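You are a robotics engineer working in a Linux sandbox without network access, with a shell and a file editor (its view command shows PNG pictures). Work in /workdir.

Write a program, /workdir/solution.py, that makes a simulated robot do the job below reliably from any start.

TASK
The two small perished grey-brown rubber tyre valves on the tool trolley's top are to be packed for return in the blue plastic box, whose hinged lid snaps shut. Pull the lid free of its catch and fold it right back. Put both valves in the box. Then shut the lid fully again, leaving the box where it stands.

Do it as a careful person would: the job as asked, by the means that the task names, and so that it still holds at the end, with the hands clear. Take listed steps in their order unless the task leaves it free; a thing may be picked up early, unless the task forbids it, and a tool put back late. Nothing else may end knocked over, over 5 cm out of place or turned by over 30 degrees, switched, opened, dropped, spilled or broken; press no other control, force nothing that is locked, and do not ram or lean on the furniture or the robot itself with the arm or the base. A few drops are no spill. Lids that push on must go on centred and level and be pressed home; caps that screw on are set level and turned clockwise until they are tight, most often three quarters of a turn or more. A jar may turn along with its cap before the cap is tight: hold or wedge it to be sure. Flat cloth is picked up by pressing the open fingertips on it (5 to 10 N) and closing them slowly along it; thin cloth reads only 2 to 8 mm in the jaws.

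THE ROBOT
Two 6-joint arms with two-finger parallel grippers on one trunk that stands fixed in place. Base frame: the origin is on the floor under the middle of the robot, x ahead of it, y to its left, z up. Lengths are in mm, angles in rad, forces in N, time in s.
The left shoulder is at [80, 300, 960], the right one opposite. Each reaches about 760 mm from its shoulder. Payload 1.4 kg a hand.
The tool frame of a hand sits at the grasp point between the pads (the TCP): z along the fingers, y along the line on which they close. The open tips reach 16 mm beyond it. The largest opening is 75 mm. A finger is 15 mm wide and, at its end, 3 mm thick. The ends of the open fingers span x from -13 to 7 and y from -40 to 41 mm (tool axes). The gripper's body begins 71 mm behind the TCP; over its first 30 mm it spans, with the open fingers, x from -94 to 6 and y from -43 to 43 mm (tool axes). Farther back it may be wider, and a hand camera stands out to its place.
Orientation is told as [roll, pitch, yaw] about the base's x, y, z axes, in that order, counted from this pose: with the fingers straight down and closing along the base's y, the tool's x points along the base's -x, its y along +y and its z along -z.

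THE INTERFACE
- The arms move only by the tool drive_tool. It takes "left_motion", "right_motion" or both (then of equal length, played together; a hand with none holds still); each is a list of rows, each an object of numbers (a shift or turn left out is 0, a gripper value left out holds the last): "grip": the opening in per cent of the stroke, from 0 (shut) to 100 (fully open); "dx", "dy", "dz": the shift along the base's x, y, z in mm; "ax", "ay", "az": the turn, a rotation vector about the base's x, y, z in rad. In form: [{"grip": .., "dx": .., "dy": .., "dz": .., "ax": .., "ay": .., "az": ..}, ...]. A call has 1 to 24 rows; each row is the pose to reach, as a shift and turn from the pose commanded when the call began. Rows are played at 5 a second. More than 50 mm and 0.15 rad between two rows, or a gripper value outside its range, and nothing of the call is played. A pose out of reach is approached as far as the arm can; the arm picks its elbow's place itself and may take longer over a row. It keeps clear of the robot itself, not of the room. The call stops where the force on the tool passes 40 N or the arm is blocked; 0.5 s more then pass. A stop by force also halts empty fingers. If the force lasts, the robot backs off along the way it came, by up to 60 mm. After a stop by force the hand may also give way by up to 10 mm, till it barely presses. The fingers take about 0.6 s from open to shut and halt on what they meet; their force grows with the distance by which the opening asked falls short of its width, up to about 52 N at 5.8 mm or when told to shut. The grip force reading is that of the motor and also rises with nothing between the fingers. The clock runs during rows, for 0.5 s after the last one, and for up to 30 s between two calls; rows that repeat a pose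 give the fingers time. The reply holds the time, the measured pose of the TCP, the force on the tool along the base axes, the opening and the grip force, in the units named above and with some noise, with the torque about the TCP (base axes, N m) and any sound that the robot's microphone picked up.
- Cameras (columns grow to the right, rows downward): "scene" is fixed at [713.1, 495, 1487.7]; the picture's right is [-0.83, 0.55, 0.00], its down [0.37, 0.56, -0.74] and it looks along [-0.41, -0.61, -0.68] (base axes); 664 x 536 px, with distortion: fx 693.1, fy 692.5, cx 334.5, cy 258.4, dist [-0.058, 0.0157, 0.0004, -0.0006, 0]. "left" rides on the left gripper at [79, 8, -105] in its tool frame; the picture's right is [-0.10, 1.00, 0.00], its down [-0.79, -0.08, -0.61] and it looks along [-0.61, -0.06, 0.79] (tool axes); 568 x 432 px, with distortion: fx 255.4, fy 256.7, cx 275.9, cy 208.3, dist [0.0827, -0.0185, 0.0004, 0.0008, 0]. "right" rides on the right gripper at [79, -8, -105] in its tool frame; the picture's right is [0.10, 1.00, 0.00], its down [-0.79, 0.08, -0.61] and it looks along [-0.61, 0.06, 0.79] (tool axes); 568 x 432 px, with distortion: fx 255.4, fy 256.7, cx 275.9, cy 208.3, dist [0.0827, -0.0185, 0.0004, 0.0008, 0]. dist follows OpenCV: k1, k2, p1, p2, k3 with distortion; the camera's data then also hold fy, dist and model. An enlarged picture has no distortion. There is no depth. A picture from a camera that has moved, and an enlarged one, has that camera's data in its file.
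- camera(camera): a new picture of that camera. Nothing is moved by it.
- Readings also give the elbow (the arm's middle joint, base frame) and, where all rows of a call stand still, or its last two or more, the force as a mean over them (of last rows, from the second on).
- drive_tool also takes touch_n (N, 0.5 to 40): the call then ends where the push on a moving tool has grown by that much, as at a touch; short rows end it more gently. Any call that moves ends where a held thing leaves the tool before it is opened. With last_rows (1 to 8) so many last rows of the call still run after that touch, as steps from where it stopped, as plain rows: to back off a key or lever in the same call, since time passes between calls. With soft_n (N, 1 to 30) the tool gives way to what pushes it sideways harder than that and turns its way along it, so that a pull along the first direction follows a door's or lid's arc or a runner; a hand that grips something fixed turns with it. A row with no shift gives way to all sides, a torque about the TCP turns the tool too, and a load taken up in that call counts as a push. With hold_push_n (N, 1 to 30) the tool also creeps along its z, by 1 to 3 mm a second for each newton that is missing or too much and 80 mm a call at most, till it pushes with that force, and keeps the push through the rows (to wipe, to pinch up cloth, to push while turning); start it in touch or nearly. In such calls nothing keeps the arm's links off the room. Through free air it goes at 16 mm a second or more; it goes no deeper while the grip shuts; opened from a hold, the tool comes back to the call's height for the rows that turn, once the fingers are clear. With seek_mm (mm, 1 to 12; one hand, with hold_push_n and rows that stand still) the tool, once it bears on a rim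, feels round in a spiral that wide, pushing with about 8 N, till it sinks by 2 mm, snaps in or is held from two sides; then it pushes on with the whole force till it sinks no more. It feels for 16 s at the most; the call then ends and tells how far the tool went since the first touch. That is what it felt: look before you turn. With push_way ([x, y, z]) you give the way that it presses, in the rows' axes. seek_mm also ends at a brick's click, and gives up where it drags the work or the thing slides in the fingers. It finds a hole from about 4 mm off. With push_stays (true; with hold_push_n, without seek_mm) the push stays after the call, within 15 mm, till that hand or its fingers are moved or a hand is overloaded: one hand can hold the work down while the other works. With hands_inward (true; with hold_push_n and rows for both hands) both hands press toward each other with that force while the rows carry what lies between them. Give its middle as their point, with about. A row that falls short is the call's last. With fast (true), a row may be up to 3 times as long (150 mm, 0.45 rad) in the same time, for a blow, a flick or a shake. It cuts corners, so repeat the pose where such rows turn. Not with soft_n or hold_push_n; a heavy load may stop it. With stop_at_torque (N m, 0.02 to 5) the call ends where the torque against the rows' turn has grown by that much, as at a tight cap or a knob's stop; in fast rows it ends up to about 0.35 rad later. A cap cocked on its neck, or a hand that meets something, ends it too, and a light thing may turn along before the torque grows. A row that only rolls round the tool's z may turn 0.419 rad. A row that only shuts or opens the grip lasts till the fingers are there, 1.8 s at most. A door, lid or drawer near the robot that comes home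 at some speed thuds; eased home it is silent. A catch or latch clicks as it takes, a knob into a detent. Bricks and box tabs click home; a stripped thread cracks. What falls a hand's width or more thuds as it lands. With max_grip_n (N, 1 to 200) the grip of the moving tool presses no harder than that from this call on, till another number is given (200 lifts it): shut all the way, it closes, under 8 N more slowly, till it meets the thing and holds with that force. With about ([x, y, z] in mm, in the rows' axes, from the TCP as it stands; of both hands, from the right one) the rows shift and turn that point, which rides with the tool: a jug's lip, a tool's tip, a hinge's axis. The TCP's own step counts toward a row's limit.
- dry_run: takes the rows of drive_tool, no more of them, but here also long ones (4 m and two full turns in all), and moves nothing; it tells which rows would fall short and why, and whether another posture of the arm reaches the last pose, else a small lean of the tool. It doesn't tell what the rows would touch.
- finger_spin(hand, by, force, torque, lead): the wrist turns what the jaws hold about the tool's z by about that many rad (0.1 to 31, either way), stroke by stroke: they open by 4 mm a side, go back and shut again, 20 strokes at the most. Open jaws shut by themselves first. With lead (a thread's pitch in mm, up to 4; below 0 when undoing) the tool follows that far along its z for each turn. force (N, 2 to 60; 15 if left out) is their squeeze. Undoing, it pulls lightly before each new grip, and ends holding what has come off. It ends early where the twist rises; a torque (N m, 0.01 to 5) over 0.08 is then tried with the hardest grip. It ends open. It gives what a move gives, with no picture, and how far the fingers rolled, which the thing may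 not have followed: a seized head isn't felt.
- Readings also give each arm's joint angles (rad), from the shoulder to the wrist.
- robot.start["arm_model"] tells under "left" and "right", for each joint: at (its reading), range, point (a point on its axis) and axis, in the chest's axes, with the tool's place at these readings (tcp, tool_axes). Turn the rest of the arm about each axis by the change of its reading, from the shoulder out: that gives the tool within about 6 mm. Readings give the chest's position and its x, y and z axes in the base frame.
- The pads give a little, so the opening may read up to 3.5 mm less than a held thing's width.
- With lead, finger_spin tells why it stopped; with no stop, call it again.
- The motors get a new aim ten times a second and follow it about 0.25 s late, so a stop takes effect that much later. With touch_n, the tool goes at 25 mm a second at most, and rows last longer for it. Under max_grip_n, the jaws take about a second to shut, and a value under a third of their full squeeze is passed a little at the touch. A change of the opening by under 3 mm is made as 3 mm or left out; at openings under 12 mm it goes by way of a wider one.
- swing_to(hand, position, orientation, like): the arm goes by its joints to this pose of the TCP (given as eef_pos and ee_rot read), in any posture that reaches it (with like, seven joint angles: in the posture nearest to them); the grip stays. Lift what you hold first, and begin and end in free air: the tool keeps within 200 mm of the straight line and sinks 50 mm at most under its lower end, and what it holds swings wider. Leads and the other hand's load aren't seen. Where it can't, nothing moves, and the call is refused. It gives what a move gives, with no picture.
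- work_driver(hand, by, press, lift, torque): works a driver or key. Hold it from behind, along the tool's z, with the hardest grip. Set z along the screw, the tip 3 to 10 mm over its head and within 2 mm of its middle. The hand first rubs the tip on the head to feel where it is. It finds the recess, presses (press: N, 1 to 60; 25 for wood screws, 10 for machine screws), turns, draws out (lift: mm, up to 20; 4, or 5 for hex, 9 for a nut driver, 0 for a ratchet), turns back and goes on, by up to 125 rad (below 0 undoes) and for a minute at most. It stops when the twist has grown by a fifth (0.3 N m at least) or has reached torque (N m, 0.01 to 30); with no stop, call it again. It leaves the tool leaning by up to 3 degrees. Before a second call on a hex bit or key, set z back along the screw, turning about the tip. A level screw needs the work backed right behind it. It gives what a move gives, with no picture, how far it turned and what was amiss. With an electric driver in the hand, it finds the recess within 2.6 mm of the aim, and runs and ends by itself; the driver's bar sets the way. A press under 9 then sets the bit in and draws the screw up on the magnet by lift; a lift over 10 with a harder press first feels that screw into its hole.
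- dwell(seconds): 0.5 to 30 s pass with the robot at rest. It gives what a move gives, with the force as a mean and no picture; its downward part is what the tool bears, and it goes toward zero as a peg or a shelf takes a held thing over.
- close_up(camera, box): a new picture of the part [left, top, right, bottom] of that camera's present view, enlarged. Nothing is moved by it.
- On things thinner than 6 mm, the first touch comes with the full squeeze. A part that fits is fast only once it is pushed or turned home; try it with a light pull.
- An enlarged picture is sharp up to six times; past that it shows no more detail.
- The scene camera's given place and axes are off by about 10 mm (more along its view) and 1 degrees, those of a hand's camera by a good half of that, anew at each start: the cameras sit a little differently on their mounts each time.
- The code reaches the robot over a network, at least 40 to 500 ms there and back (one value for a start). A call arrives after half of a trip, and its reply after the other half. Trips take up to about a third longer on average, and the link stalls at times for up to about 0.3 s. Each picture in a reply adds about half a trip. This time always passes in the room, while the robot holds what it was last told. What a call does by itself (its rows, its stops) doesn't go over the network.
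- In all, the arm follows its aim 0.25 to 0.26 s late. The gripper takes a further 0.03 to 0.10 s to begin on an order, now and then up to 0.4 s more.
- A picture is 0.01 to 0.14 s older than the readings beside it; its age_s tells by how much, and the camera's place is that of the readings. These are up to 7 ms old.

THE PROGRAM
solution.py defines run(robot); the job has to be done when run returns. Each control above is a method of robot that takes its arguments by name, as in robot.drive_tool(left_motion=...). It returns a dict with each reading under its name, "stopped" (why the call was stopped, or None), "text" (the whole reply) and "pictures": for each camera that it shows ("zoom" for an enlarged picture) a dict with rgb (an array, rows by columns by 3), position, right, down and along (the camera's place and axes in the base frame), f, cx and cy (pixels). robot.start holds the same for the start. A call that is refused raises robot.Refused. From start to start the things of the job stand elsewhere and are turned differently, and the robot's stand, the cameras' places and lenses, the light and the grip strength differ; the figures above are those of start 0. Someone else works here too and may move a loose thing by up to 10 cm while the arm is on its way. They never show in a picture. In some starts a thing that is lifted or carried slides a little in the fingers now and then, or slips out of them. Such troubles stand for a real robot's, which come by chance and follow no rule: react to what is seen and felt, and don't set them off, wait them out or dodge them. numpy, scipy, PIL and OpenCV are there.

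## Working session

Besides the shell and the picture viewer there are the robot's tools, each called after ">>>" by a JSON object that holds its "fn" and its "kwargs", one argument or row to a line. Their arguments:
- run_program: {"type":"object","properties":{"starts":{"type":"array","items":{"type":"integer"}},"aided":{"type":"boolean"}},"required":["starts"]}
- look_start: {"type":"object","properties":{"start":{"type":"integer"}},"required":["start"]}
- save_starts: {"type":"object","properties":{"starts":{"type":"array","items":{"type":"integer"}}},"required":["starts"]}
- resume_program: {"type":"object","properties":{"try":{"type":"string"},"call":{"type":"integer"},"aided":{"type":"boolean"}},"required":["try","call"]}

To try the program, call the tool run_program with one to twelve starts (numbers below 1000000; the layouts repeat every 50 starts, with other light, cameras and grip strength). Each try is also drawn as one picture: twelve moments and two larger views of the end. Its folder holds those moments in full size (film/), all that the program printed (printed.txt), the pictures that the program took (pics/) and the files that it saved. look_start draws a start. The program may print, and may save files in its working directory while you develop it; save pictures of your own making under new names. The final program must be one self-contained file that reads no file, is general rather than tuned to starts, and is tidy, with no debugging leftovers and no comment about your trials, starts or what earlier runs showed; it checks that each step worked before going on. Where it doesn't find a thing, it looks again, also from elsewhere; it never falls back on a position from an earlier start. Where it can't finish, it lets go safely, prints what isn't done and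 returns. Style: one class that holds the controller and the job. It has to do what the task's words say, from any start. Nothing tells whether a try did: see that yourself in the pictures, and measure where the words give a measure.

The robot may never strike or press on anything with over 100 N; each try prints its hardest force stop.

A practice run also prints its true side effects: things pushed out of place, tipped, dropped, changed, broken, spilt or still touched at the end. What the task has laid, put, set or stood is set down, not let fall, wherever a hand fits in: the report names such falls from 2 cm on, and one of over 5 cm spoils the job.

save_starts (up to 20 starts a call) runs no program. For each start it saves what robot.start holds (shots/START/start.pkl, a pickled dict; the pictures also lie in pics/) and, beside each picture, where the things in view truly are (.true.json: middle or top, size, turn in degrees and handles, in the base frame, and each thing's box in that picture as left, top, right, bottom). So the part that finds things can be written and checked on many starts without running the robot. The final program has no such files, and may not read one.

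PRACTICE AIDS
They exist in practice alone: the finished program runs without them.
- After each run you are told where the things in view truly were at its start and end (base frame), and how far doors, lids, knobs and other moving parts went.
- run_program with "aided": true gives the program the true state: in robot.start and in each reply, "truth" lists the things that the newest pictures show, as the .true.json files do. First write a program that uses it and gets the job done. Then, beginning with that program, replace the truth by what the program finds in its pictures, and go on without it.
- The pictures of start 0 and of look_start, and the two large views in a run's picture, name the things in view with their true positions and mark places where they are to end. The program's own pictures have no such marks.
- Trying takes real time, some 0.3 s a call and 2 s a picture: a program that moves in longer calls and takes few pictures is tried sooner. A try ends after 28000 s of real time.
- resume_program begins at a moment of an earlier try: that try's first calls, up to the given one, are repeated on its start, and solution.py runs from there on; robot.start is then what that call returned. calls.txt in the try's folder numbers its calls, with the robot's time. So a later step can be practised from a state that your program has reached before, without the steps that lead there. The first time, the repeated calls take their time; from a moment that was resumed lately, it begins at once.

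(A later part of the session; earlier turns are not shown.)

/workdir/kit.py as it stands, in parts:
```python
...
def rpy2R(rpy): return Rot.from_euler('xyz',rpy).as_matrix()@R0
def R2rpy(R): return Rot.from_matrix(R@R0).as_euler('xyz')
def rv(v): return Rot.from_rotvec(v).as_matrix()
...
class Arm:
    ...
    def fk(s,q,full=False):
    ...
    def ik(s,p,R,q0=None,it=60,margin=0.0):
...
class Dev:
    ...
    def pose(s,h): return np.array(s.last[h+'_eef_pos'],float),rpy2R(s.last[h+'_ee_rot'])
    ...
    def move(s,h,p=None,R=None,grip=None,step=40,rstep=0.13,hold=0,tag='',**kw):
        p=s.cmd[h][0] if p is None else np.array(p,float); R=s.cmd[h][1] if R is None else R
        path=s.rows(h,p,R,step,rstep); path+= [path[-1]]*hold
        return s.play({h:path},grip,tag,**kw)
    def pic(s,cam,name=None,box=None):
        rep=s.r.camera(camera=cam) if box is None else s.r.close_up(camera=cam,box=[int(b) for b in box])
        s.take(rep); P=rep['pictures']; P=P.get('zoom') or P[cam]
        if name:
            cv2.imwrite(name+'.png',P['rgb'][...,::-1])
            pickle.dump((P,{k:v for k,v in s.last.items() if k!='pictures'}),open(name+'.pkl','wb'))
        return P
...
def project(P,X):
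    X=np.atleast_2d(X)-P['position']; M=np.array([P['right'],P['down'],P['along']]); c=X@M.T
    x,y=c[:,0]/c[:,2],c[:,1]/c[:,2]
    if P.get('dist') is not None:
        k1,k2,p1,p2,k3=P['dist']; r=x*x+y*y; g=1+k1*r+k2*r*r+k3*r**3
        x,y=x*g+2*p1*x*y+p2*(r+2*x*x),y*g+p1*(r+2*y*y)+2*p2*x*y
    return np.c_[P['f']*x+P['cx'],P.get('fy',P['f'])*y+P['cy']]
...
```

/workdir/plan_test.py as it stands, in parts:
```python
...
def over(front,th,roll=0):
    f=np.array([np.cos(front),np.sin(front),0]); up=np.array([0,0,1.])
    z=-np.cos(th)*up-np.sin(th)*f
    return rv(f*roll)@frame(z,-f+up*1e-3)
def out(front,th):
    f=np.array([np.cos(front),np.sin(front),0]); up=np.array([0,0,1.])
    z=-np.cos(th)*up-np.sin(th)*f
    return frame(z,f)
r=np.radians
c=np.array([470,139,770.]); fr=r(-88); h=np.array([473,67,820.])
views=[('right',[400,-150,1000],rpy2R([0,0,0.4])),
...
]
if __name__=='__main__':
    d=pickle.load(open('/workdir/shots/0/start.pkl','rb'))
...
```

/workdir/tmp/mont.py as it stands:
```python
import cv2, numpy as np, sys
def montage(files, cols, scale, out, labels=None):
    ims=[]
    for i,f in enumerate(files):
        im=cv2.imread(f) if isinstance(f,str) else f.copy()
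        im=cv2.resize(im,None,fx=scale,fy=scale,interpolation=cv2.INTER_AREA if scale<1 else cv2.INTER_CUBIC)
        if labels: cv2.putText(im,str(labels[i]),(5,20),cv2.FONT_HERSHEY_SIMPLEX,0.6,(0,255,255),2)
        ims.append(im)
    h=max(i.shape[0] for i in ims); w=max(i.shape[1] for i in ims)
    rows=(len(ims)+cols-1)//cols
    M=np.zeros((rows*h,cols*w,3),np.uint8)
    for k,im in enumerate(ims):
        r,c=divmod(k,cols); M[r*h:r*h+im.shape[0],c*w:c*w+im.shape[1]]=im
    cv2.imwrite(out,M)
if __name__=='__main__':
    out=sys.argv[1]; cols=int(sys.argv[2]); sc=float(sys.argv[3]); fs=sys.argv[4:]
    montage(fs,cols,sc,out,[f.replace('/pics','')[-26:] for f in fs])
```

```bash
cd /workdir; python3 - <<'E'
s=open('plan_test.py').read()
a=s.index('c=np.array'); b=s.index("if __name__")
s=s[:a]+'''c=np.array([461,170,770.]); fr=r(-110); f=np.array([np.cos(fr),np.sin(fr),0]); Z=np.array([0,0,1.]); h=c+72*f+50*Z
views=[('right',[300,-200,1020],rpy2R([0,-0.1,0.4])),
 ('right',h+100*f+110*Z,out(fr,r(15))),
 ('right',h+80*f+40*Z,out(fr,r(35))),
 ('right',h+70*f+15*Z,out(fr,r(52))),
 ('right',h+100*f+110*Z,out(fr,r(15))),
 ('right',[300,-200,1020],rpy2R([0,-0.1,0.4])),
 ('left',[400,250,1000],rpy2R([0,0,0])),
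 ('left',c+[-20,0,200],rpy2R([0,-0.1,-0.3])),
 ('left',c+[0,0,130],rpy2R([0,-0.05,-0.3])),
 ('left',c+[-140,50,100],rpy2R([0,-0.5,-0.3])),
 ('left',c+[-150,70,75],rpy2R([0,-0.85,-0.3])),
 ('left',c+[-60,130,160],rpy2R([0,-0.3,-0.8])),
 ('left',c-140*f+70*Z,out(fr+np.pi,r(45))),
 ('left',c-50*f+170*Z,over(fr,r(0))),
 ('left',h+120*Z,over(fr,r(10))),
 ('left',h+60*Z,over(fr,r(10))),
 ('left',h+10*f+50*Z,over(fr,r(30))),
 ('left',h+20*f+25*Z,over(fr,r(30))),
 ('left',h-50*f+70*Z,over(fr,r(20))),
]
'''+s[b:]
open('plan_test.py','w').write(s)
E
python3 plan_test.py
cat > solution.py <<'E'
import sys; sys.path.insert(0,'/workdir')
from plan_test import *
def run(robot):
    d=Dev(robot,False)
    d.move('left',[330,380,980])
    d.move('right',[300,-300,1020])
    for i,(a,p,R) in enumerate(views):
        d.move(a,p,R,hold=1)
        if i in(4,5): continue
        d.pic(a,'v%02d'%i)
        if i in(2,3,8,10,12,16,17,18): d.pic(a,'z%02d'%i,[170,120,390,290])
    # the left hand as the right camera sees it
    d.move('left',[330,250,1020],rpy2R([0,0,0]))
    d.move('left',[330,100,1000],rpy2R([0,0,0]))
    d.move('right',[330,-100,1020],rpy2R([0,-0.9,1.57]))
    for n,R,g in(('a',rpy2R([0,0,0]),100),('b',rpy2R([0,0,0]),0),('c',rpy2R([0,0,1.57]),100),('d',rpy2R([0,0,1.57]),0)):
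        d.move('left',None,R,grip=g,hold=3)
        P=d.pic('right','h'+n); u=project(P,d.pose('left')[0]+[0,0,25])[0]
        d.pic('right','hz'+n,[u[0]-80,u[1]-60,u[0]+80,u[1]+60])
E
```

```text
right [ 0.4   0.04  1.61  1.39  1.57 -0.  ] 0.0
right [ 0.73  0.7   1.06  1.15  1.45 -0.47] 0.2
right [ 0.69  0.54  1.68  0.38  1.28 -0.45] 0.0
right [ 0.65  0.53  2.   -0.21  1.13 -0.38] 0.0
right [ 0.73  0.7   1.06  1.15  1.45 -0.47] 0.2
right [ 0.4   0.04  1.61  1.39  1.57 -0.  ] 0.0
left [0.13 0.47 1.17 1.51 1.57 0.13] 0.0
left [0.33 0.62 1.04 1.38 1.57 0.03] 0.2
left [0.31 0.76 1.09 1.24 1.57 0.01] 0.1
left [ 0.3  -0.18  2.47  0.34  1.57 -0.  ] 0.0
left [ 0.2  -0.4   2.93 -0.24  1.49 -0.07] 0.0
left [-0.02  0.2   1.79  0.94  1.35 -0.79] 0.2
left [-0.18  1.21  0.58  1.54  0.89 -2.06] 73.3
left [ 0.3   0.6   1.2   1.34  1.57 -1.62] 0.0
left [ 0.65  0.71  1.06  1.42  1.74 -1.27] 0.1
left [ 0.65  0.73  1.26  1.2   1.74 -1.27] 0.1
left [ 0.77  0.93  1.09  1.35  2.05 -1.09] 0.1
left [ 0.79  0.99  1.09  1.3   2.04 -1.07] 0.1
left [ 0.59  0.72  1.3   1.21  1.91 -1.31] 0.0
```

```bash
cd /workdir; sed -i "s/('left',c-140\*f+70\*Z,out(fr+np.pi,r(45))),/('left',c+[-30,140,90],rpy2R([-0.5,-0.4,-0.9])),/" plan_test.py; python3 plan_test.py | sed -n 13p
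```

```text
left [-0.17  0.79  1.28  1.38  1.01 -1.26] 0.0
```

>>> {"fn": "run_program", "kwargs": {
  "starts": [25]
}}

```text
start 25: the program ran to its end; ended at 70 s after 61 calls; force stops 0; side effects: none; picture: runs/009_start25/film.png
truly, at the start (base frame, mm): lunch box lid middle [460.0, 167.0, 837.0], turned to -0.0 degrees (shut 0.0, open 105.0); perished snap-in valve middle [473.0, -100.0, 779.0], turned -133.0 degrees; perished snap-in valve middle [473.0, -149.0, 779.0], turned -172.0 degrees; leak finder bottle middle [470.0, -245.0, 865.0], turned -110.0 degrees; lunch box middle [461.0, 170.0, 791.0], turned -20.0 degrees; sockets drawer middle [438.0, 45.0, 676.0], slid to 0.0 (shut 0.0, open 349.0); fire hose nozzle middle [620.0, -465.0, 975.0], turned -90.0 degrees; paste brush middle [593.0, -73.0, 778.0], turned -98.0 degrees; spanners drawer middle [438.0, 45.0, 601.0], slid to 0.0 (shut 0.0, open 349.0); long tyre lever middle [690.0, 45.0, 777.0], turned -88.0 degrees
truly, at the end (base frame, mm): lunch box lid middle [463.0, 177.0, 837.0], turned to -0.0 degrees (shut 0.0, open 105.0); lunch box top [464.0, 179.0, 774.0], turned -19.0 degrees; lunch box middle [464.0, 179.0, 791.0], turned -19.0 degrees; leak finder bottle middle [470.0, -245.0, 865.0], turned -110.0 degrees; sockets drawer middle [438.0, 45.0, 676.0], slid to 0.0 (shut 0.0, open 349.0); paste brush middle [593.0, -73.0, 778.0], turned -98.0 degrees; spanners drawer middle [438.0, 45.0, 601.0], slid to 0.0 (shut 0.0, open 349.0); long tyre lever middle [690.0, 45.0, 777.0], turned -88.0 degrees
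truly, parts that move: lunch box lid turns from 0 (shut) to 105 (open) degrees: -0 at the start, -0 to -0 on the way, -0 at the end; sockets drawer slides from 0 (shut) to 349 (open) mm: 0 at the start, 0 to 0 on the way, 0 at the end; spanners drawer slides from 0 (shut) to 349 (open) mm: 0 at the start, 0 to 0 on the way, 0 at the end; fire hose door turns from 0 (shut) to 70 (open) degrees: 0 at the start, 0 to 0 on the way, 0 at the end; valves drawer slides from 0 (shut) to 349 (open) mm: 0 at the start, 0 to 0 on the way, 0 at the end; air tools drawer slides from 0 (shut) to 349 (open) mm: 0 at the start, 0 to 0 on the way, 0 at the end
```

```bash
cd /workdir/runs/009_start25; python3 ../../tmp/mont.py ../../tmp/m0.png 4 0.75 v*.png; python3 ../../tmp/mont.py ../../tmp/m1.png 4 0.8 hz?.png z0[238].png z1[678].png z10.png z12.png
```

```text
(no output)
```

View /workdir/tmp/m0.png

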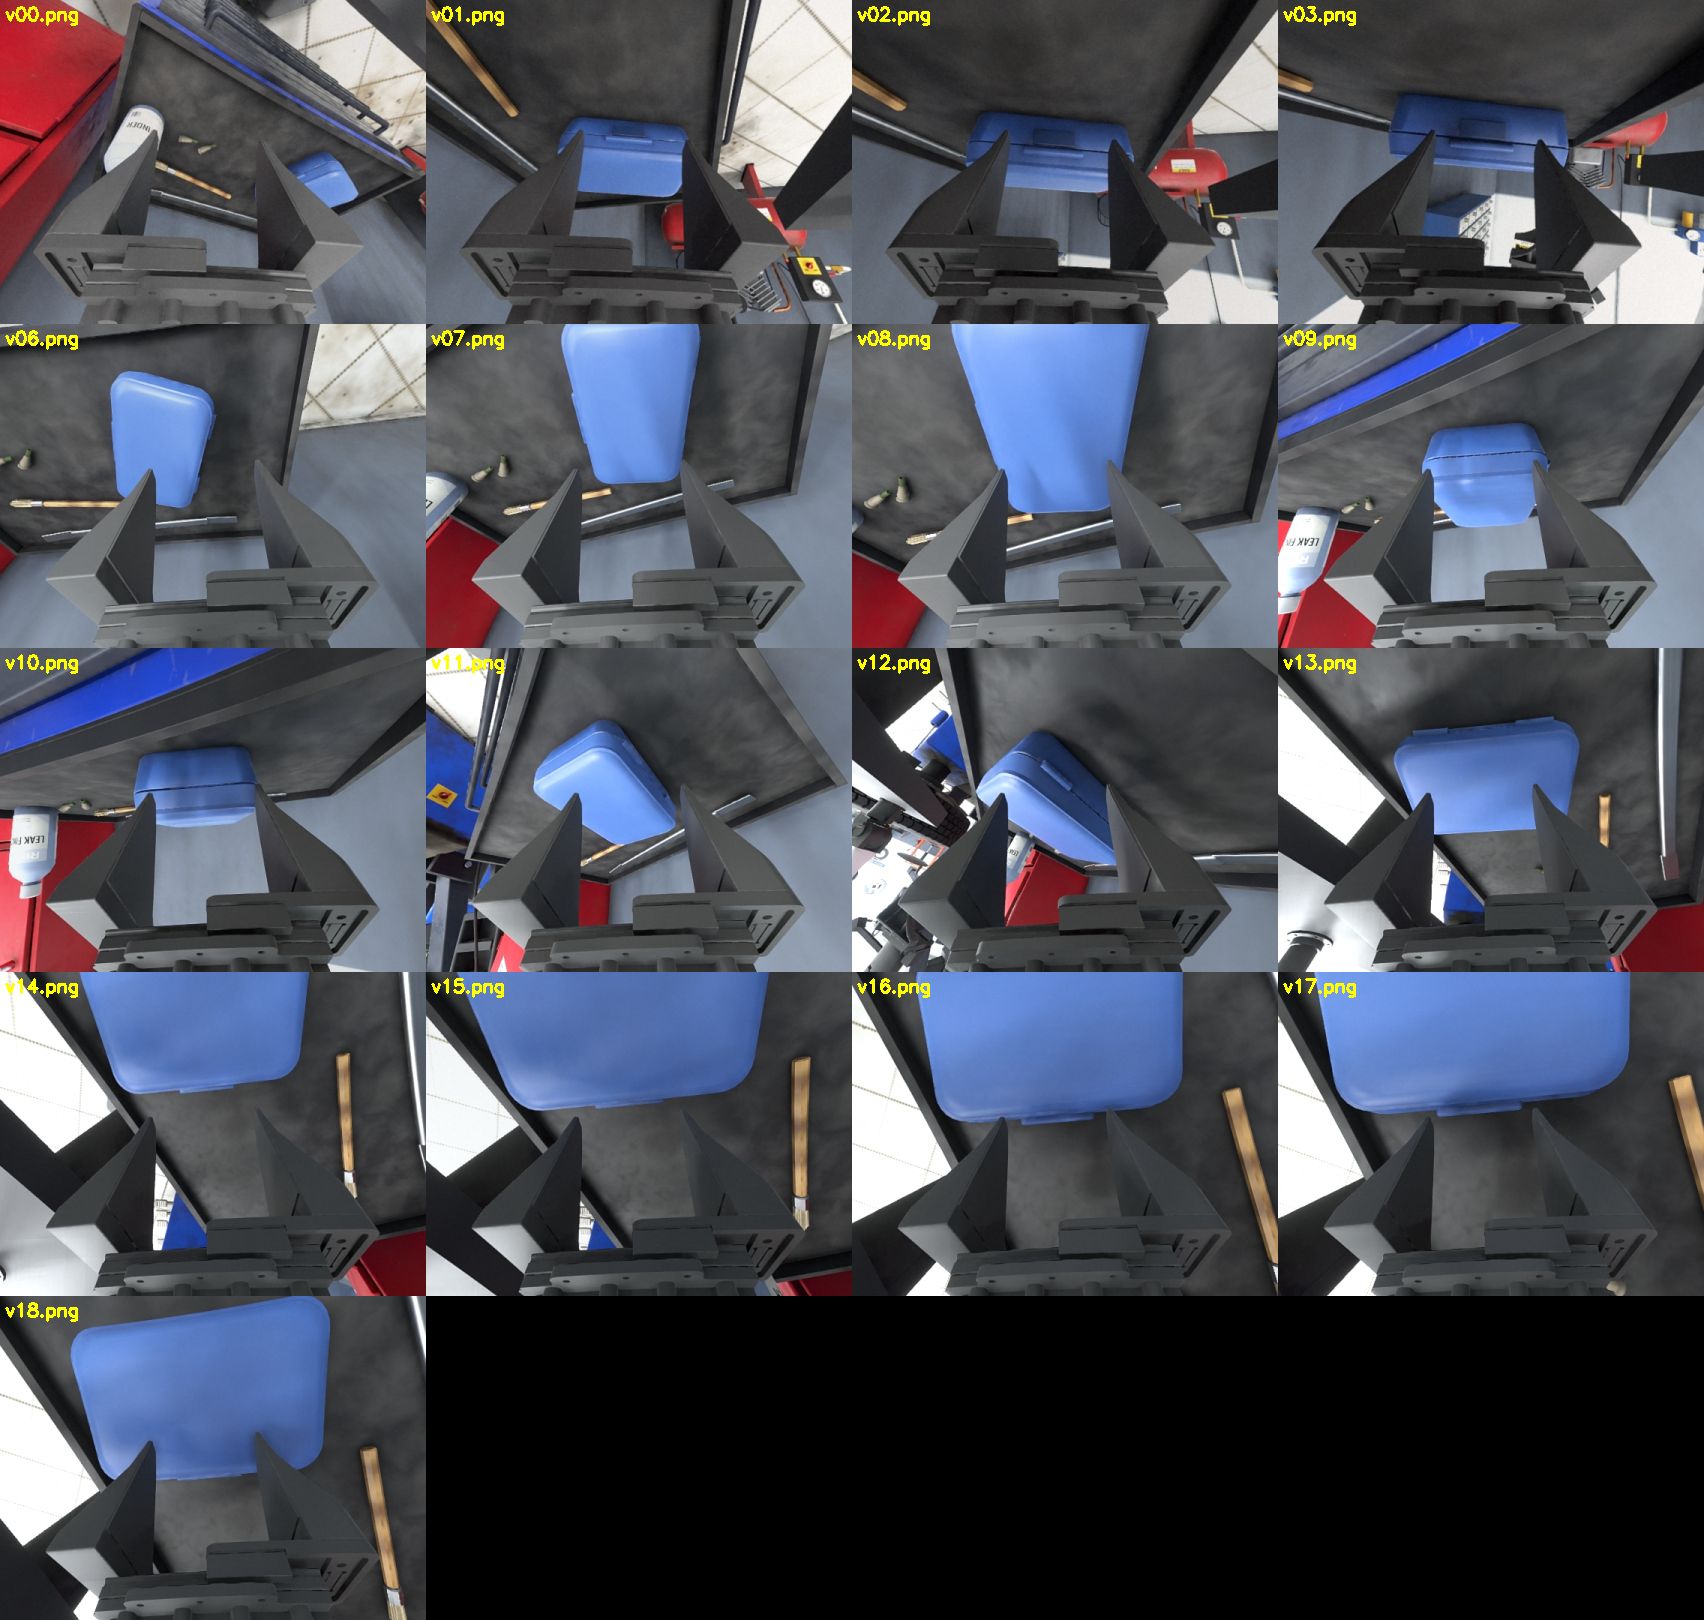

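View /workdir/tmp/m1.png

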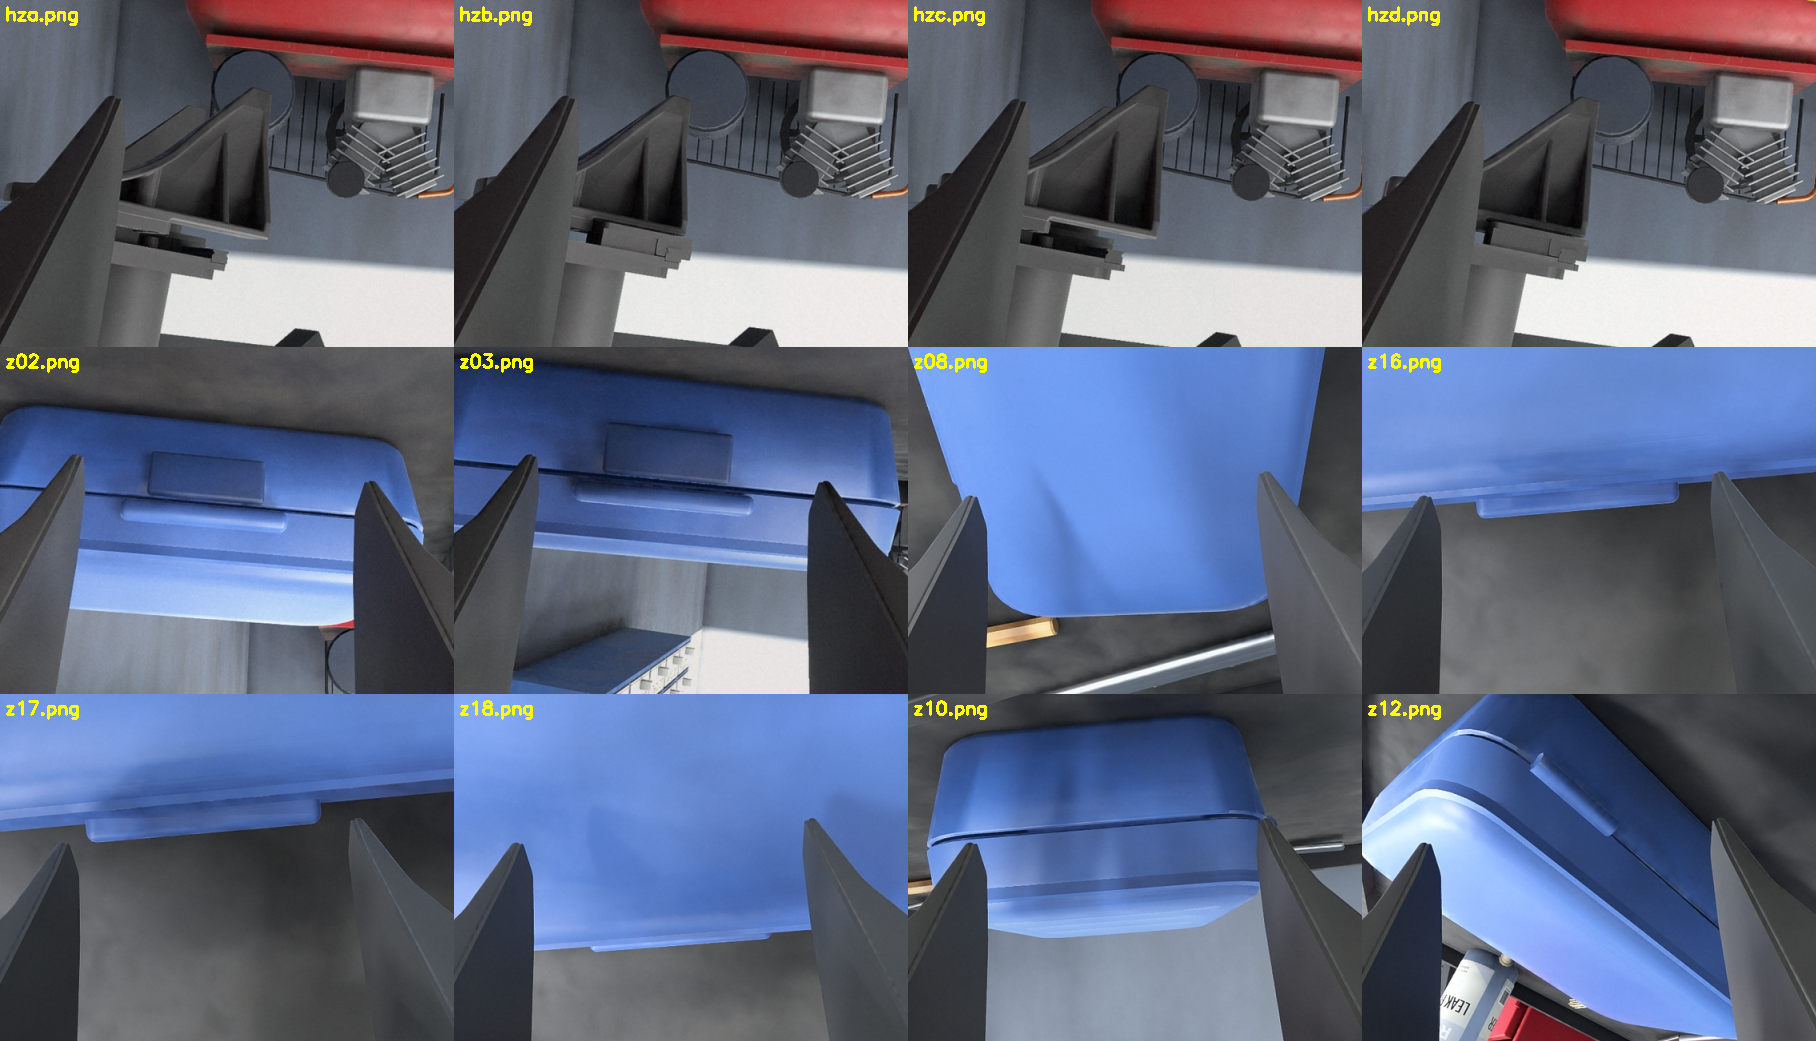

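```bash
cd /workdir; python3 - <<'E'
from kit import *
L=pickle.load(open('runs/009_start25/log.pkl','rb'))
d=pickle.load(open('shots/25/start.pkl','rb'))
A={h:Arm(d['arm_model'][h]) for h in('left','right')}
X=[];Y=[]
np.set_printoptions(suppress=True,linewidth=200)
for i,r in enumerate(L):
    extra=[l for l in r['text'].split('\n') if not l.startswith(('left','right','chest','clock'))]
    if r['stopped'] or extra: print(i,r['stopped'],extra)
    if 'left_eef_pos' not in r: continue
    for h in('left',):
        q=np.array(r[h+'_joint angles'])[[0,1,3,4,5,6]]; qc,e=A[h].ik(*r['cmd'][h],q)
        p,R,P,Ax=A[h].fk(q,True)
        tau=np.cross(Ax,p-P)@np.array(r[h+'_wrist_force'])/1000+Ax@np.array(r[h+'_torque'])
        if i%2==0: print(i,'fkerr',np.round(p-r[h+'_eef_pos'],1),'dq',np.round((q-qc)*1000),'tau',np.round(tau,2),round(e,1))
E
```

```text
0 fkerr [-0.1 -0.  -0. ] dq [ -6.   8.  24. -14.   4.  -5.] tau [ 0.29  0.52  0.36 -0.17 -0.23  0.12] 0.1
2 fkerr [ 0.3  0.1 -0. ] dq [ -6.   8.  24. -16.   4.  -5.] tau [ 0.17  0.39  0.14 -0.26 -0.13  0.05] 0.1
3 None ['taken']
4 fkerr [ 0.3  0.1 -0. ] dq [ -6.   8.  24. -16.   4.  -5.] tau [ 0.45  0.65  0.59 -0.1  -0.27  0.09] 0.1
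5 None ['taken']
6 fkerr [ 0.2  0.1 -0. ] dq [ -6.   8.  24. -16.   4.  -5.] tau [ 0.17  0.46  0.41 -0.07 -0.14  0.08] 0.1
7 None ['taken']
8 None ['2.59 times; it has an f, cx and cy of its own']
10 None ['taken']
11 None ['2.59 times; it has an f, cx and cy of its own']
12 fkerr [ 0.2  0.1 -0. ] dq [ -6.   8.  24. -16.   4.  -5.] tau [ 0.45  0.49  0.17 -0.33 -0.25  0.06] 0.1
14 fkerr [-0.1  0.5 -0.1] dq [ -6. -25.  39. -20.   2. -11.] tau [-0.13  1.07  1.7   0.89  0.14 -0.12] 0.2
15 None ['taken']
16 fkerr [-0.2  0.3  0.2] dq [ -9. -18.  13.  -2.  -3.  -1.] tau [-0.24 -0.61 -0.57 -0.19  0.08  0.01] 0.1
17 None ['taken']
18 fkerr [0.  0.1 0.4] dq [  1. -22.   9.   8.   2.   3.] tau [ 0.24  0.35  1.25  1.17 -0.11  0.09] 0.1
19 None ['taken']
20 None ['2.59 times; it has an f, cx and cy of its own']
22 None ['taken']
24 None ['taken']
25 None ['2.59 times; it has an f, cx and cy of its own']
26 fkerr [0.2 0.  0.2] dq [ 38.  25. -51.  56.  41.  31.] tau [ 0.22  0.24  1.1   0.85 -0.17  0.15] 0.0
27 None ['taken']
28 fkerr [ 0.1 -0.  -0.2] dq [ 35.  -4. -25.  20.  53.  32.] tau [0.73 0.97 2.72 2.1  0.03 0.35] 0.0
29 None ['taken']
30 None ['2.59 times; it has an f, cx and cy of its own']
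32 None ['taken']
34 None ['taken']
36 None ['taken']
38 None ['taken']
39 None ['2.59 times; it has an f, cx and cy of its own']
40 fkerr [ 0.2  0.3 -0.4] dq [  9.  39. -76.  72.  40.  24.] tau [-0.84  0.14  1.21  1.17  0.    0.19] 0.0
41 None ['taken']
42 None ['2.59 times; it has an f, cx and cy of its own']
44 None ['taken']
45 None ['2.59 times; it has an f, cx and cy of its own']
46 fkerr [-0.1  0.1 -0. ] dq [ 175.  267. -176.   36.   99. -333.] tau [ 0.04 -0.6  -1.91 -1.38  0.22 -0.13] 0.1
48 fkerr [-0.1  0.1  0.2] dq [-148.   90.  -29.   56.   87. -651.] tau [-0.32  0.19  1.16  0.99  0.14 -0.05] 0.0
50 None ['taken']
51 None ['3.59 times; it has an f, cx and cy of its own']
52 fkerr [0.  0.5 0.3] dq [-148.   90.  -27.   53.   84. -651.] tau [-0.21 -0.11  0.33  0.44  0.11 -0.05] 0.0
53 None ['taken']
54 None ['3.59 times; it has an f, cx and cy of its own']
56 None ['taken']
57 None ['3.59 times; it has an f, cx and cy of its own']
58 fkerr [0.1 0.1 0.1] dq [ -130.   343.  -345.   125.    66. -1993.] tau [ 0.18  0.56  1.38  0.92 -0.09 -0.02] 7.0
59 None ['taken']
60 None ['3.59 times; it has an f, cx and cy of its own']
```

```bash
cd /workdir; python3 - <<'E'
from kit import *
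L=pickle.load(open('runs/009_start25/log.pkl','rb'))
np.set_printoptions(suppress=True,linewidth=200)
for i,r in enumerate(L):
    if 'left_eef_pos' not in r or i<13 or 'taken' in r['text'] or 'times' in r['text']: continue
    h='left'; p,R=r['cmd'][h]
    print(i,r['clock'],'cmd',np.round(p),np.round(R2rpy(R),2),'err',np.round(r[h+'_eef_pos']-p,1),np.round(np.degrees(Rot.from_matrix(rpy2R(r[h+'_ee_rot'])@R.T).as_rotvec()),1),np.round(r[h+'_joint angles'],2),r['right_eef_pos'])
print(L[55]['text']); print(L[3]['text'],L[3].keys())
E
```

```text
13 18.2 cmd [330. 380. 980.] [ 0.01 -0.   -0.01] err [-2.9  1.9 -7.7] [0.  1.  0.1] [-0.25  0.2   0.    1.64  1.32  1.58 -0.26] [301.9, -197.0, 1019.0]
14 20.0 cmd [ 400.  250. 1000.] [ 0.  0. -0.] err [-3.4  2.7 -0.9] [-0.  -0.4 -0.4] [0.12 0.44 0.   1.21 1.49 1.57 0.12] [301.9, -197.0, 1019.0]
16 22.1 cmd [441. 170. 970.] [ 0.  -0.1 -0.3] err [-1.2  3.6  3.6] [-0.2 -0.4  0.5] [0.32 0.6  0.   1.05 1.38 1.57 0.03] [301.9, -197.0, 1019.0]
18 24.1 cmd [461. 170. 900.] [ 0.   -0.05 -0.3 ] err [-3.   0.3  6.8] [-0.1 -0.2  0.1] [0.31 0.74 0.   1.1  1.25 1.57 0.02] [301.9, -197.0, 1019.0]
21 26.9 cmd [321. 220. 870.] [ 0.  -0.5 -0.3] err [ 0.3  0.5 -1.3] [ 0.2  0.1 -0. ] [ 0.3  -0.17  0.    2.48  0.34  1.57 -0.  ] [301.9, -196.9, 1019.0]
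23 28.8 cmd [311. 240. 845.] [ 0.   -0.85 -0.3 ] err [ 1.2 -4.3  2.4] [1.2 3.6 0.2] [ 0.23 -0.36  0.    2.85 -0.13  1.52 -0.05] [301.9, -196.9, 1019.0]
26 32.1 cmd [401. 300. 930.] [ 0.  -0.3 -0.8] err [-1.  -7.   4.4] [1.9 2.1 0.1] [ 0.02  0.22  0.    1.74  1.    1.4  -0.76] [301.9, -197.0, 1019.0]
28 34.7 cmd [431. 310. 860.] [-0.5 -0.4 -0.9] err [-0.2 -4.6  5.4] [ 3.2  1.  -1.4] [-0.13  0.79  0.    1.25  1.4   1.06 -1.23] [301.9, -197.0, 1019.0]
31 38.7 cmd [478. 217. 940.] [ 0.    0.   -1.92] err [ 1.8 -2.8  0.3] [ 3.1 -0.4  0.5] [ 0.32  0.63  0.    1.17  1.36  1.62 -1.58] [301.9, -197.0, 1019.0]
33 41.0 cmd [436. 102. 940.] [ 0.    0.17 -1.92] err [ 0.7 -2.6  6.8] [ 2.5 -1.1 -0.3] [ 0.67  0.74  0.    1.    1.47  1.78 -1.25] [301.9, -197.0, 1019.0]
35 42.9 cmd [436. 102. 880.] [ 0.    0.17 -1.92] err [ 2.6 -3.5  9.6] [ 2.3 -1.4 -0.1] [ 0.66  0.75  0.    1.21  1.24  1.78 -1.25] [301.9, -197.0, 1019.0]
37 45.0 cmd [433.  93. 870.] [ 0.    0.52 -1.92] err [ 1.3 -1.3  7.1] [ 2.2 -0.9  0. ] [ 0.78  0.96  0.    1.04  1.4   2.08 -1.07] [301.9, -197.0, 1019.0]
40 47.3 cmd [430.  84. 845.] [-0.    0.52 -1.92] err [ 2.1 -1.3  7.5] [ 2.7 -0.9  0.1] [ 0.8   1.02  0.    1.02  1.38  2.08 -1.05] [301.9, -197.0, 1019.0]
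43 50.0 cmd [453. 149. 890.] [ 0.    0.35 -1.92] err [ 1.9 -3.9 -1.6] [ 3.5 -0.9  0.1] [ 0.62  0.77  0.    1.25  1.24  1.96 -1.28] [301.9, -196.9, 1019.0]
46 54.4 cmd [ 330.  250. 1020.] [ 0.  0. -0.] err [ 35.  -30.  -35.9] [  6.2   6.8 -29.5] [ 0.33  0.45  0.    1.28  1.53  1.67 -0.18] [301.9, -196.9, 1019.0]
47 55.6 cmd [ 330.  100. 1000.] [-0.  0.  0.] err [ 33.6  84.6 -17.9] [  6.1   5.8 -29. ] [ 0.42  0.49  0.    1.23  1.53  1.66 -0.08] [301.9, -197.0, 1019.0]
48 58.9 cmd [ 330.  100. 1000.] [-0.  0.  0.] err [ 33.6  84.6 -17.9] [  6.1   5.8 -29. ] [ 0.42  0.49  0.    1.23  1.53  1.66 -0.08] [330.3, -99.9, 1019.2]
49 60.5 cmd [ 330.  100. 1000.] [0. 0. 0.] err [ 33.6  84.6 -17.9] [  6.1   5.8 -29. ] [ 0.42  0.49  0.    1.23  1.53  1.66 -0.08] [330.4, -99.8, 1019.2]
52 63.5 cmd [ 330.  100. 1000.] [0. 0. 0.] err [ 33.5  83.7 -18.7] [  5.9   5.8 -29.1] [ 0.42  0.49  0.    1.24  1.53  1.66 -0.08] [330.4, -99.8, 1019.2]
55 65.8 cmd [ 330.  100. 1000.] [-0.    0.    1.57] err [ 32.8  83.1 -19.7] [  -0.4    8.9 -109.2] [0.39 0.49 0.   1.24 1.53 1.64 0.06] [330.4, -99.8, 1019.2]
58 68.8 cmd [ 330.  100. 1000.] [0.   0.   1.57] err [ 32.4  82.9 -21.2] [  -0.7    9.3 -108.7] [0.39 0.5  0.   1.24 1.53 1.64 0.07] [330.4, -99.8, 1019.2]
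clock: 65.8
left_eef_pos: [362.8, 183.1, 980.3]
left_ee_rot: [0.073, 0.112, -0.335]
left_wrist_force: [-4.3, 1.0, -0.8]
left_torque: [0.05, 0.01, -0.06]
left_finger_gap: 74.9
left_gripper_force: 0.1
left_joint angles: [0.394, 0.492, 0.0, 1.236, 1.531, 1.637, 0.059]
left_elbow: [193.9, 243.8, 1192.9]
left hand out of reach, approached as far as the arm can: row 2 (row 2: joint 4 at its end (1 is at the shoulder); short by 2.0 mm and 0.052 rad)
right_eef_pos: [330.4, -99.8, 1019.2]
right_ee_rot: [0.0, -0.894, 1.565]
right_wrist_force: [-0.2, 0.8, 0.0]
right_torque: [-0.05, 0.03, -0.05]
right_finger_gap: 74.9
right_gripper_force: 0.0
right_joint angles: [0.349, -0.054, 0.0, 1.857, 0.93, 0.75, -1.038]
right_elbow: [65.1, -298.0, 1223.8]
left joints allow a turn about the tool's z of: [2.094, -2.094]
chest position: [-0.1, 0.1, 960.0]
chest axes: [[1.0, 0.0, 0.0], [0.0, 1.0, 0.0], [0.0, 0.0, 1.0]]
taken dict_keys(['stopped', 'text', 'taken', 'cmd'])
```

```bash
cd /workdir; python3 - <<'E'
from kit import *
L=pickle.load(open('runs/009_start25/log.pkl','rb'))
for i,r in enumerate(L):
    for l in r['text'].split('\n'):
        if l.startswith(('left h','right h')): print(i,l, r['stopped'],[k for k in r if not k.startswith(('left_','right_','chest'))])
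E
sed -i "s/if not l.startswith(('left','right','chest','clock'))/if not l.startswith(('left_','right_','left joints','right joints','chest','clock'))/" kit.py
```

```text
23 left hand out of reach, approached as far as the arm can: row 3 (row 3: the arm would meet the robot's body; short by 5.0 mm and 0.052 rad) None ['stopped', 'text', 'clock', 'left hand out of reach, approached as far as the arm can', "left joints allow a turn about the tool's z of", 'cmd']
46 left hand out of reach, approached as far as the arm can: row 12 (row 12: joint 4 at its end (1 is at the shoulder); short by 15.0 mm and 0.122 rad) None ['stopped', 'text', 'clock', 'left hand out of reach, approached as far as the arm can', "left joints allow a turn about the tool's z of", 'cmd']
47 left hand out of reach, approached as far as the arm can: row 2 (row 2: joint 4 at its end (1 is at the shoulder); short by 39.0 mm and 0.0 rad) None ['stopped', 'text', 'clock', 'left hand out of reach, approached as far as the arm can', "left joints allow a turn about the tool's z of", 'cmd']
55 left hand out of reach, approached as far as the arm can: row 2 (row 2: joint 4 at its end (1 is at the shoulder); short by 2.0 mm and 0.052 rad) None ['stopped', 'text', 'clock', 'left hand out of reach, approached as far as the arm can', "left joints allow a turn about the tool's z of", 'cmd']
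```

```bash
cd /workdir; cat > vis.py <<'E'
from kit import *
from scipy.optimize import least_squares
from scipy import ndimage as ndi
def ringp(a,b,r,z,n=6):
    t=np.concatenate([np.linspace(0,np.pi/2,n)+k*np.pi/2 for k in range(4)])
    sx=np.repeat([1,-1,-1,1],n); sy=np.repeat([1,1,-1,-1],n)
    return np.c_[sx*(a-r)+r*np.cos(t),sy*(b-r)+r*np.sin(t),np.full(4*n,z)]
def bar(x,z,r,y0,y1,n=10):
    t=np.arange(n)*2*np.pi/n
    return np.vstack([np.c_[x+r*np.cos(t),np.full(n,y),z+r*np.sin(t)] for y in(y0,y1)])
def cub(x0,x1,y,z0,z1): return np.array([[a,b,c] for a in(x0,x1) for b in(-y,y) for c in(z0,z1)],float)
SH=dict(a=69,r=26,d0=9,d1=6,z1=3,dl=2.4,zl=67,dl2=4.5,zl2=70,dm=10,zm=74,dt=25,zt=77,tx=72.3,ty=35,hx=-71,hr=3.5,hy0=38,hy1=76,px=73,pz0=23,py=24.5)
def parts(s=SH):
    a,r=s['a'],s['r']
    body=np.vstack([ringp(a-d,105-d,max(r-d,4),z) for d,z in[(s['d0'],0),(s['d1'],s['z1']),(0,43),(0,44.5),(s['dl'],s['zl']),(s['dl2'],s['zl2']),(s['dm'],s['zm']),(s['dt'],s['zt'])]])
    tab=np.vstack([bar(s['tx'],50,3.5,-s['ty']+1,s['ty']-1),cub(62,s['tx'],s['ty'],47,53)])
    return [body,tab,bar(s['hx'],44,s['hr'],s['hy0'],s['hy1']),bar(s['hx'],44,s['hr'],-s['hy0'],-s['hy1']),cub(60,s['px'],s['py'],s['pz0'],42)]
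def sdist(pts,polys):
    D=[]
    for v in polys:
        h=v[cv2.convexHull(v.astype(np.float32),returnPoints=False).ravel()]
        e=np.roll(h,-1,0)-h; n=np.c_[e[:,1],-e[:,0]]; n/=np.linalg.norm(n,axis=1)[:,None]+1e-12
        D.append((pts@n.T-(h*n).sum(1)).max(1))
    return np.min(D,0)
def K(P): return np.array([[P['f'],0,P['cx']],[0,P.get('fy',P['f']),P['cy']],[0,0,1.]])
def undist(P,uv):
    d=P.get('dist'); return cv2.undistortPoints(np.asarray(uv,float).reshape(-1,1,2),K(P),None if d is None else np.array(d,float))[:,0]
def camR(P):
    U,_,V=np.linalg.svd(np.c_[P['right'],P['down'],P['along']]); return U@V
def norm_proj(P,X):
    c=(X-P['position'])@camR(P); return c[:,:2]/np.maximum(c[:,2:],5)
def blue(rgb):
    f=cv2.GaussianBlur(rgb.astype(np.float32),(0,0),0.7); bl=f[...,2]-f[...,0]
    m=(bl>22)&(f[...,1]>0.3*f[...,2])&(f[...,2]>1.55*f[...,0])
    return cv2.morphologyEx(m.astype(np.uint8),cv2.MORPH_OPEN,np.ones((3,3))),bl
def fingers(gap):
    out=[]
    for s in(1,-1):
        g=gap/2
        out.append(np.array([[7,s*g,16],[7,s*(g+3),16],[-4,s*g,16],[-4,s*(g+3),16],[7,s*g,-58],[7,s*(g+30),-58],[-80,s*g,-58],[-80,s*(g+30),-58]],float))
    out.append(cub(-94,9,60,-90,-56))
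    return out
def hand_mask(P,p,R,gap,grow):
    m=np.zeros(P['rgb'].shape[:2],np.uint8)
    for f in fingers(gap):
        u=project(P,f@R.T+p); cv2.fillConvexPoly(m,cv2.convexHull(np.clip(u,-3000,3000).astype(np.int32)),1)
    return cv2.dilate(m,np.ones((2*grow+1,2*grow+1),np.uint8))
def contour(P,pred,hide=None,every=2):
    m,bl=blue(P['rgb']); n,l,st,_=cv2.connectedComponentsWithStats(m)
    keep=np.zeros(n,bool)
    for i in range(1,n): keep[i]=st[i,4]>30 and (pred[l==i].mean()>0.4)
    m=ndi.binary_fill_holes(cv2.morphologyEx(keep[l].astype(np.uint8),cv2.MORPH_CLOSE,np.ones((5,5))))
    out=[]
    for c in cv2.findContours(m.astype(np.uint8),0,1)[0]:
        if len(c)<30: continue
        c=c[:,0].astype(float)
        cs=ndi.gaussian_filter1d(c,1.5,axis=0,mode='wrap'); t=np.roll(cs,-1,0)-np.roll(cs,1,0); nn=np.c_[t[:,1],-t[:,0]]; nn/=np.linalg.norm(nn,axis=1)[:,None]+1e-9
        k=np.arange(-3,3.01,0.25); S=cs[:,None]+nn[:,None]*k[None,:,None]
        v=ndi.map_coordinates(bl,[S[...,1],S[...,0]],order=1,mode='nearest'); g=np.abs(np.gradient(v,axis=1))**3
        o=(g*k).sum(1)/(g.sum(1)+1e-9); p=cs+nn*o[:,None]
        ok=(c[:,0]>3)&(c[:,1]>3)&(c[:,0]<m.shape[1]-4)&(c[:,1]<m.shape[0]-4)
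        if hide is not None: ok&=hide[c[:,1].astype(int),c[:,0].astype(int)]==0
        out.append(p[ok][::every])
    return np.vstack(out) if out else np.zeros((0,2))
def pred_mask(P,c,R):
    m=np.zeros(P['rgb'].shape[:2],np.uint8)
    u=norm_proj(P,parts()[0]@R.T+c)*P['f']+[P['cx'],P['cy']]
    cv2.fillConvexPoly(m,cv2.convexHull(np.clip(u,-3000,3000).astype(np.int32)),1); return m
def numjac(res,h): return lambda x:np.array([(res(x+h*e)-res(x-h*e))/(2*h) for e in np.eye(len(x))]).T
def fit_box(P,c,R,hide=None,sig=(15,15,15,3,3,3)):
    pts=contour(P,pred_mask(P,c,R),hide); q=undist(P,pts)*P['f']; PT=parts()
    pose=lambda x:(c+x[:3],rv(np.radians(x[3:]))@R)
    def res(x):
        cc,RR=pose(x); return sdist(q,[norm_proj(P,p@RR.T+cc)*P['f'] for p in PT])
    x=np.zeros(6)
    for fs in(8,2,0.6):
        f=lambda x:np.r_[res(x),x/np.array(sig)*fs*2]
        x=least_squares(f,x,jac=numjac(f,0.02),loss='cauchy',f_scale=fs,max_nfev=15).x
    r=res(x)
    return pose(x)+(pts,r)
def overlay(P,c,R,pts=None,k=1.0,s=SH,extra=()):
    im=cv2.resize(P['rgb'][...,::-1],None,fx=k,fy=k,interpolation=cv2.INTER_CUBIC)
    dr=lambda u,col,cl=True:cv2.polylines(im,[np.round(np.clip((u+.5)*k*16-8,-1e5,1e5)).astype(np.int32)],cl,col,1,cv2.LINE_AA,4)
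    for p in parts(s):
        X=p@R.T+c; i=cv2.convexHull(norm_proj(P,X).astype(np.float32),returnPoints=False).ravel(); X=X[i]
        X=np.vstack([X[j]+(X[(j+1)%len(X)]-X[j])*t for j in range(len(X)) for t in np.arange(0,1,.125)])
        dr(project(P,X),(0,255,255))
    for X in extra: dr(project(P,X),(0,255,0),False)
    if pts is not None:
        for u in pts: cv2.circle(im,tuple(np.round((u+.5)*k-.5).astype(int).tolist()),0,(0,0,255),-1)
    return im
E
cat > tmp/shape2.py <<'E'
import sys; sys.path.insert(0,'/workdir'); sys.path.insert(0,'/workdir/tmp')
from vis import *
from mont import montage
np.set_printoptions(suppress=True,linewidth=200)
V=[]
items=[('007_start6','sz',None),('007_start13','sz',None),('007_start16','sz',None),('007_start1','sz',None),('005_start5','r2','right'),('004_start5','r1','right'),('004_start5','a2','left')]+[('009_start25','v%02d'%i,'right' if i<6 else 'left') for i in(1,2,3,6,7,9,10,11,12,13,16,17,18)]
for run,f,h in items:
    P,L=pickle.load(open(f'runs/{run}/{f}.pkl','rb')); s=int(run.split('start')[1])
    T={t['name']:t for t in json.load(open(f'shots/{s}/pics/000_scene.true.json'))['things']}
    l=T['lunch box lid']; dd=np.array(l['handles'][0])-l['pivot']; c=np.array(T['lunch box']['centre']); c[2]=770
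    R=rv([0,0,np.arctan2(dd[1],dd[0])])
    hide=hand_mask(P,np.array(L[h+'_eef_pos']),rpy2R(L[h+'_ee_rot']),L[h+'_finger_gap'],12) if h else None
    c2,R2,pts,r=fit_box(P,c,R,hide)
    print(run,f,np.round(c2-c,1),np.round(np.degrees(Rot.from_matrix(R2@R.T).as_rotvec()),1),len(pts),round(np.median(np.abs(r)),2))
    V.append((P,c2,R2,pts[np.abs(r)<5]))
keys=list(SH); s0=np.array([SH[k] for k in keys],float); nk=len(keys)
Q=[undist(P,pts)*P['f'] for P,_,_,pts in V]
def one(ds,e,i):
    P,c,R,_=V[i]; RR=rv(np.radians(e[3:]))@R
    return sdist(Q[i],[norm_proj(P,p@RR.T+c+e[:3])*P['f'] for p in parts(dict(zip(keys,s0+ds)))])
def res(x): return np.concatenate([one(x[:nk],x[nk+6*i:][:6],i) for i in range(len(V))]+[x[:nk]/1.0,x[nk:]/8])
def jac(x):
    n=[len(q) for q in Q]; o=np.r_[0,np.cumsum(n)]; J=np.zeros((o[-1]+len(x),len(x))); h=0.02
    for i in range(len(V)):
        y=np.r_[x[:nk],x[nk+6*i:][:6]]; f=lambda y:one(y[:nk],y[nk:],i); j=numjac(f,h)(y)
        J[o[i]:o[i+1],:nk]=j[:,:nk]; J[o[i]:o[i+1],nk+6*i:nk+6*i+6]=j[:,nk:]
    J[o[-1]:]=np.diag(np.r_[np.ones(nk),np.ones(len(x)-nk)/8]); return J
x=least_squares(res,np.zeros(nk+6*len(V)),jac=jac,loss='soft_l1',f_scale=0.4,max_nfev=15).x
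S={k:round(v,1) for k,v in zip(keys,(s0+x[:nk]).tolist())}; print(S)
ims=[]
for i,(P,c,R,pts) in enumerate(V):
    e=x[nk+6*i:][:6]; RR=rv(np.radians(e[3:]))@R
    if i in(4,7,9,10,12,13,15,16,17): ims.append(overlay(P,c+e[:3],RR,pts,1.6,S,[ringp(69,105,26,43.5)@RR.T+c+e[:3]])[60:520,150:750])
montage(ims,3,1,'tmp/m0.png')
E
time python3 tmp/shape2.py
```

```text
007_start6 sz [-5.3  5.2  7.8] [ 0.4  0.3 -1. ] 832 0.23
007_start13 sz [-27.7  -4.7   9. ] [-2.5  1.  -0.4] 682 0.42
007_start16 sz [15.4 13.8  8.2] [0.6 0.2 0.7] 803 0.27
007_start1 sz [-3.  -5.3  9.8] [0.2 0.9 0.1] 761 0.29
005_start5 r2 [  7.9   4.  -17. ] [-3.8  1.6 -0.6] 221 0.39
004_start5 r1 [ 10.4  -2.3 -12.3] [-1.8 -0.3 -3.4] 146 0.3
004_start5 a2 [  0.  -10.1   6.6] [-1.2  0.2  0.4] 58 0.06
009_start25 v01 [ 3.9  9.  -4. ] [ 2.6 -1.6 -1.1] 127 0.07
009_start25 v02 [5.7 3.2 0.6] [-1.1 -0.9 -3.6] 167 0.13
009_start25 v03 [ 2.4  0.8 -5.5] [-7.4  3.3 -0.7] 215 0.14
009_start25 v06 [9.1 0.6 2.6] [ 0.6 -1.7  0.4] 215 0.22
009_start25 v07 [ 7.9 -4.7  3.8] [-0.6 -1.3  0.6] 274 0.33
009_start25 v09 [ 5.4 -1.2  8.1] [-0.4 -1.4  0.7] 146 0.18
009_start25 v10 [ 2.9 -2.1  9.7] [-0.9 -0.2 -0.7] 151 0.24
009_start25 v11 [4.  0.4 2.7] [ 0.6 -0.7  0.6] 268 0.31
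009_start25 v12 [-2.8  4.9  2.6] [2.3 0.4 0. ] 142 0.22
009_start25 v13 [-0.4 -1.1  4.4] [ 0.8 -0.9  0.3] 242 0.1
009_start25 v16 [-3.3 -6.2  5.6] [-0.3 -1.  -0.2] 265 0.12
009_start25 v17 [-3.7 -6.7  5.5] [-0.7 -1.6 -0.2] 290 0.19
009_start25 v18 [1.2 6.1 6. ] [ 0.  -1.   0.8] 377 0.08
{'a': 69.4, 'r': 27.1, 'd0': 9.8, 'd1': 6.3, 'z1': 3.6, 'dl': 2.7, 'zl': 67.1, 'dl2': 4.3, 'zl2': 68.2, 'dm': 9.4, 'zm': 72.1, 'dt': 25.1, 'zt': 73.8, 'tx': 71.8, 'ty': 34.5, 'hx': -70.3, 'hr': 4.0, 'hy0': 38.4, 'hy1': 77.8, 'px': 71.9, 'pz0': 22.3, 'py': 23.9}
real	0m18.646s
user	0m20.914s
sys	0m0.335s
```

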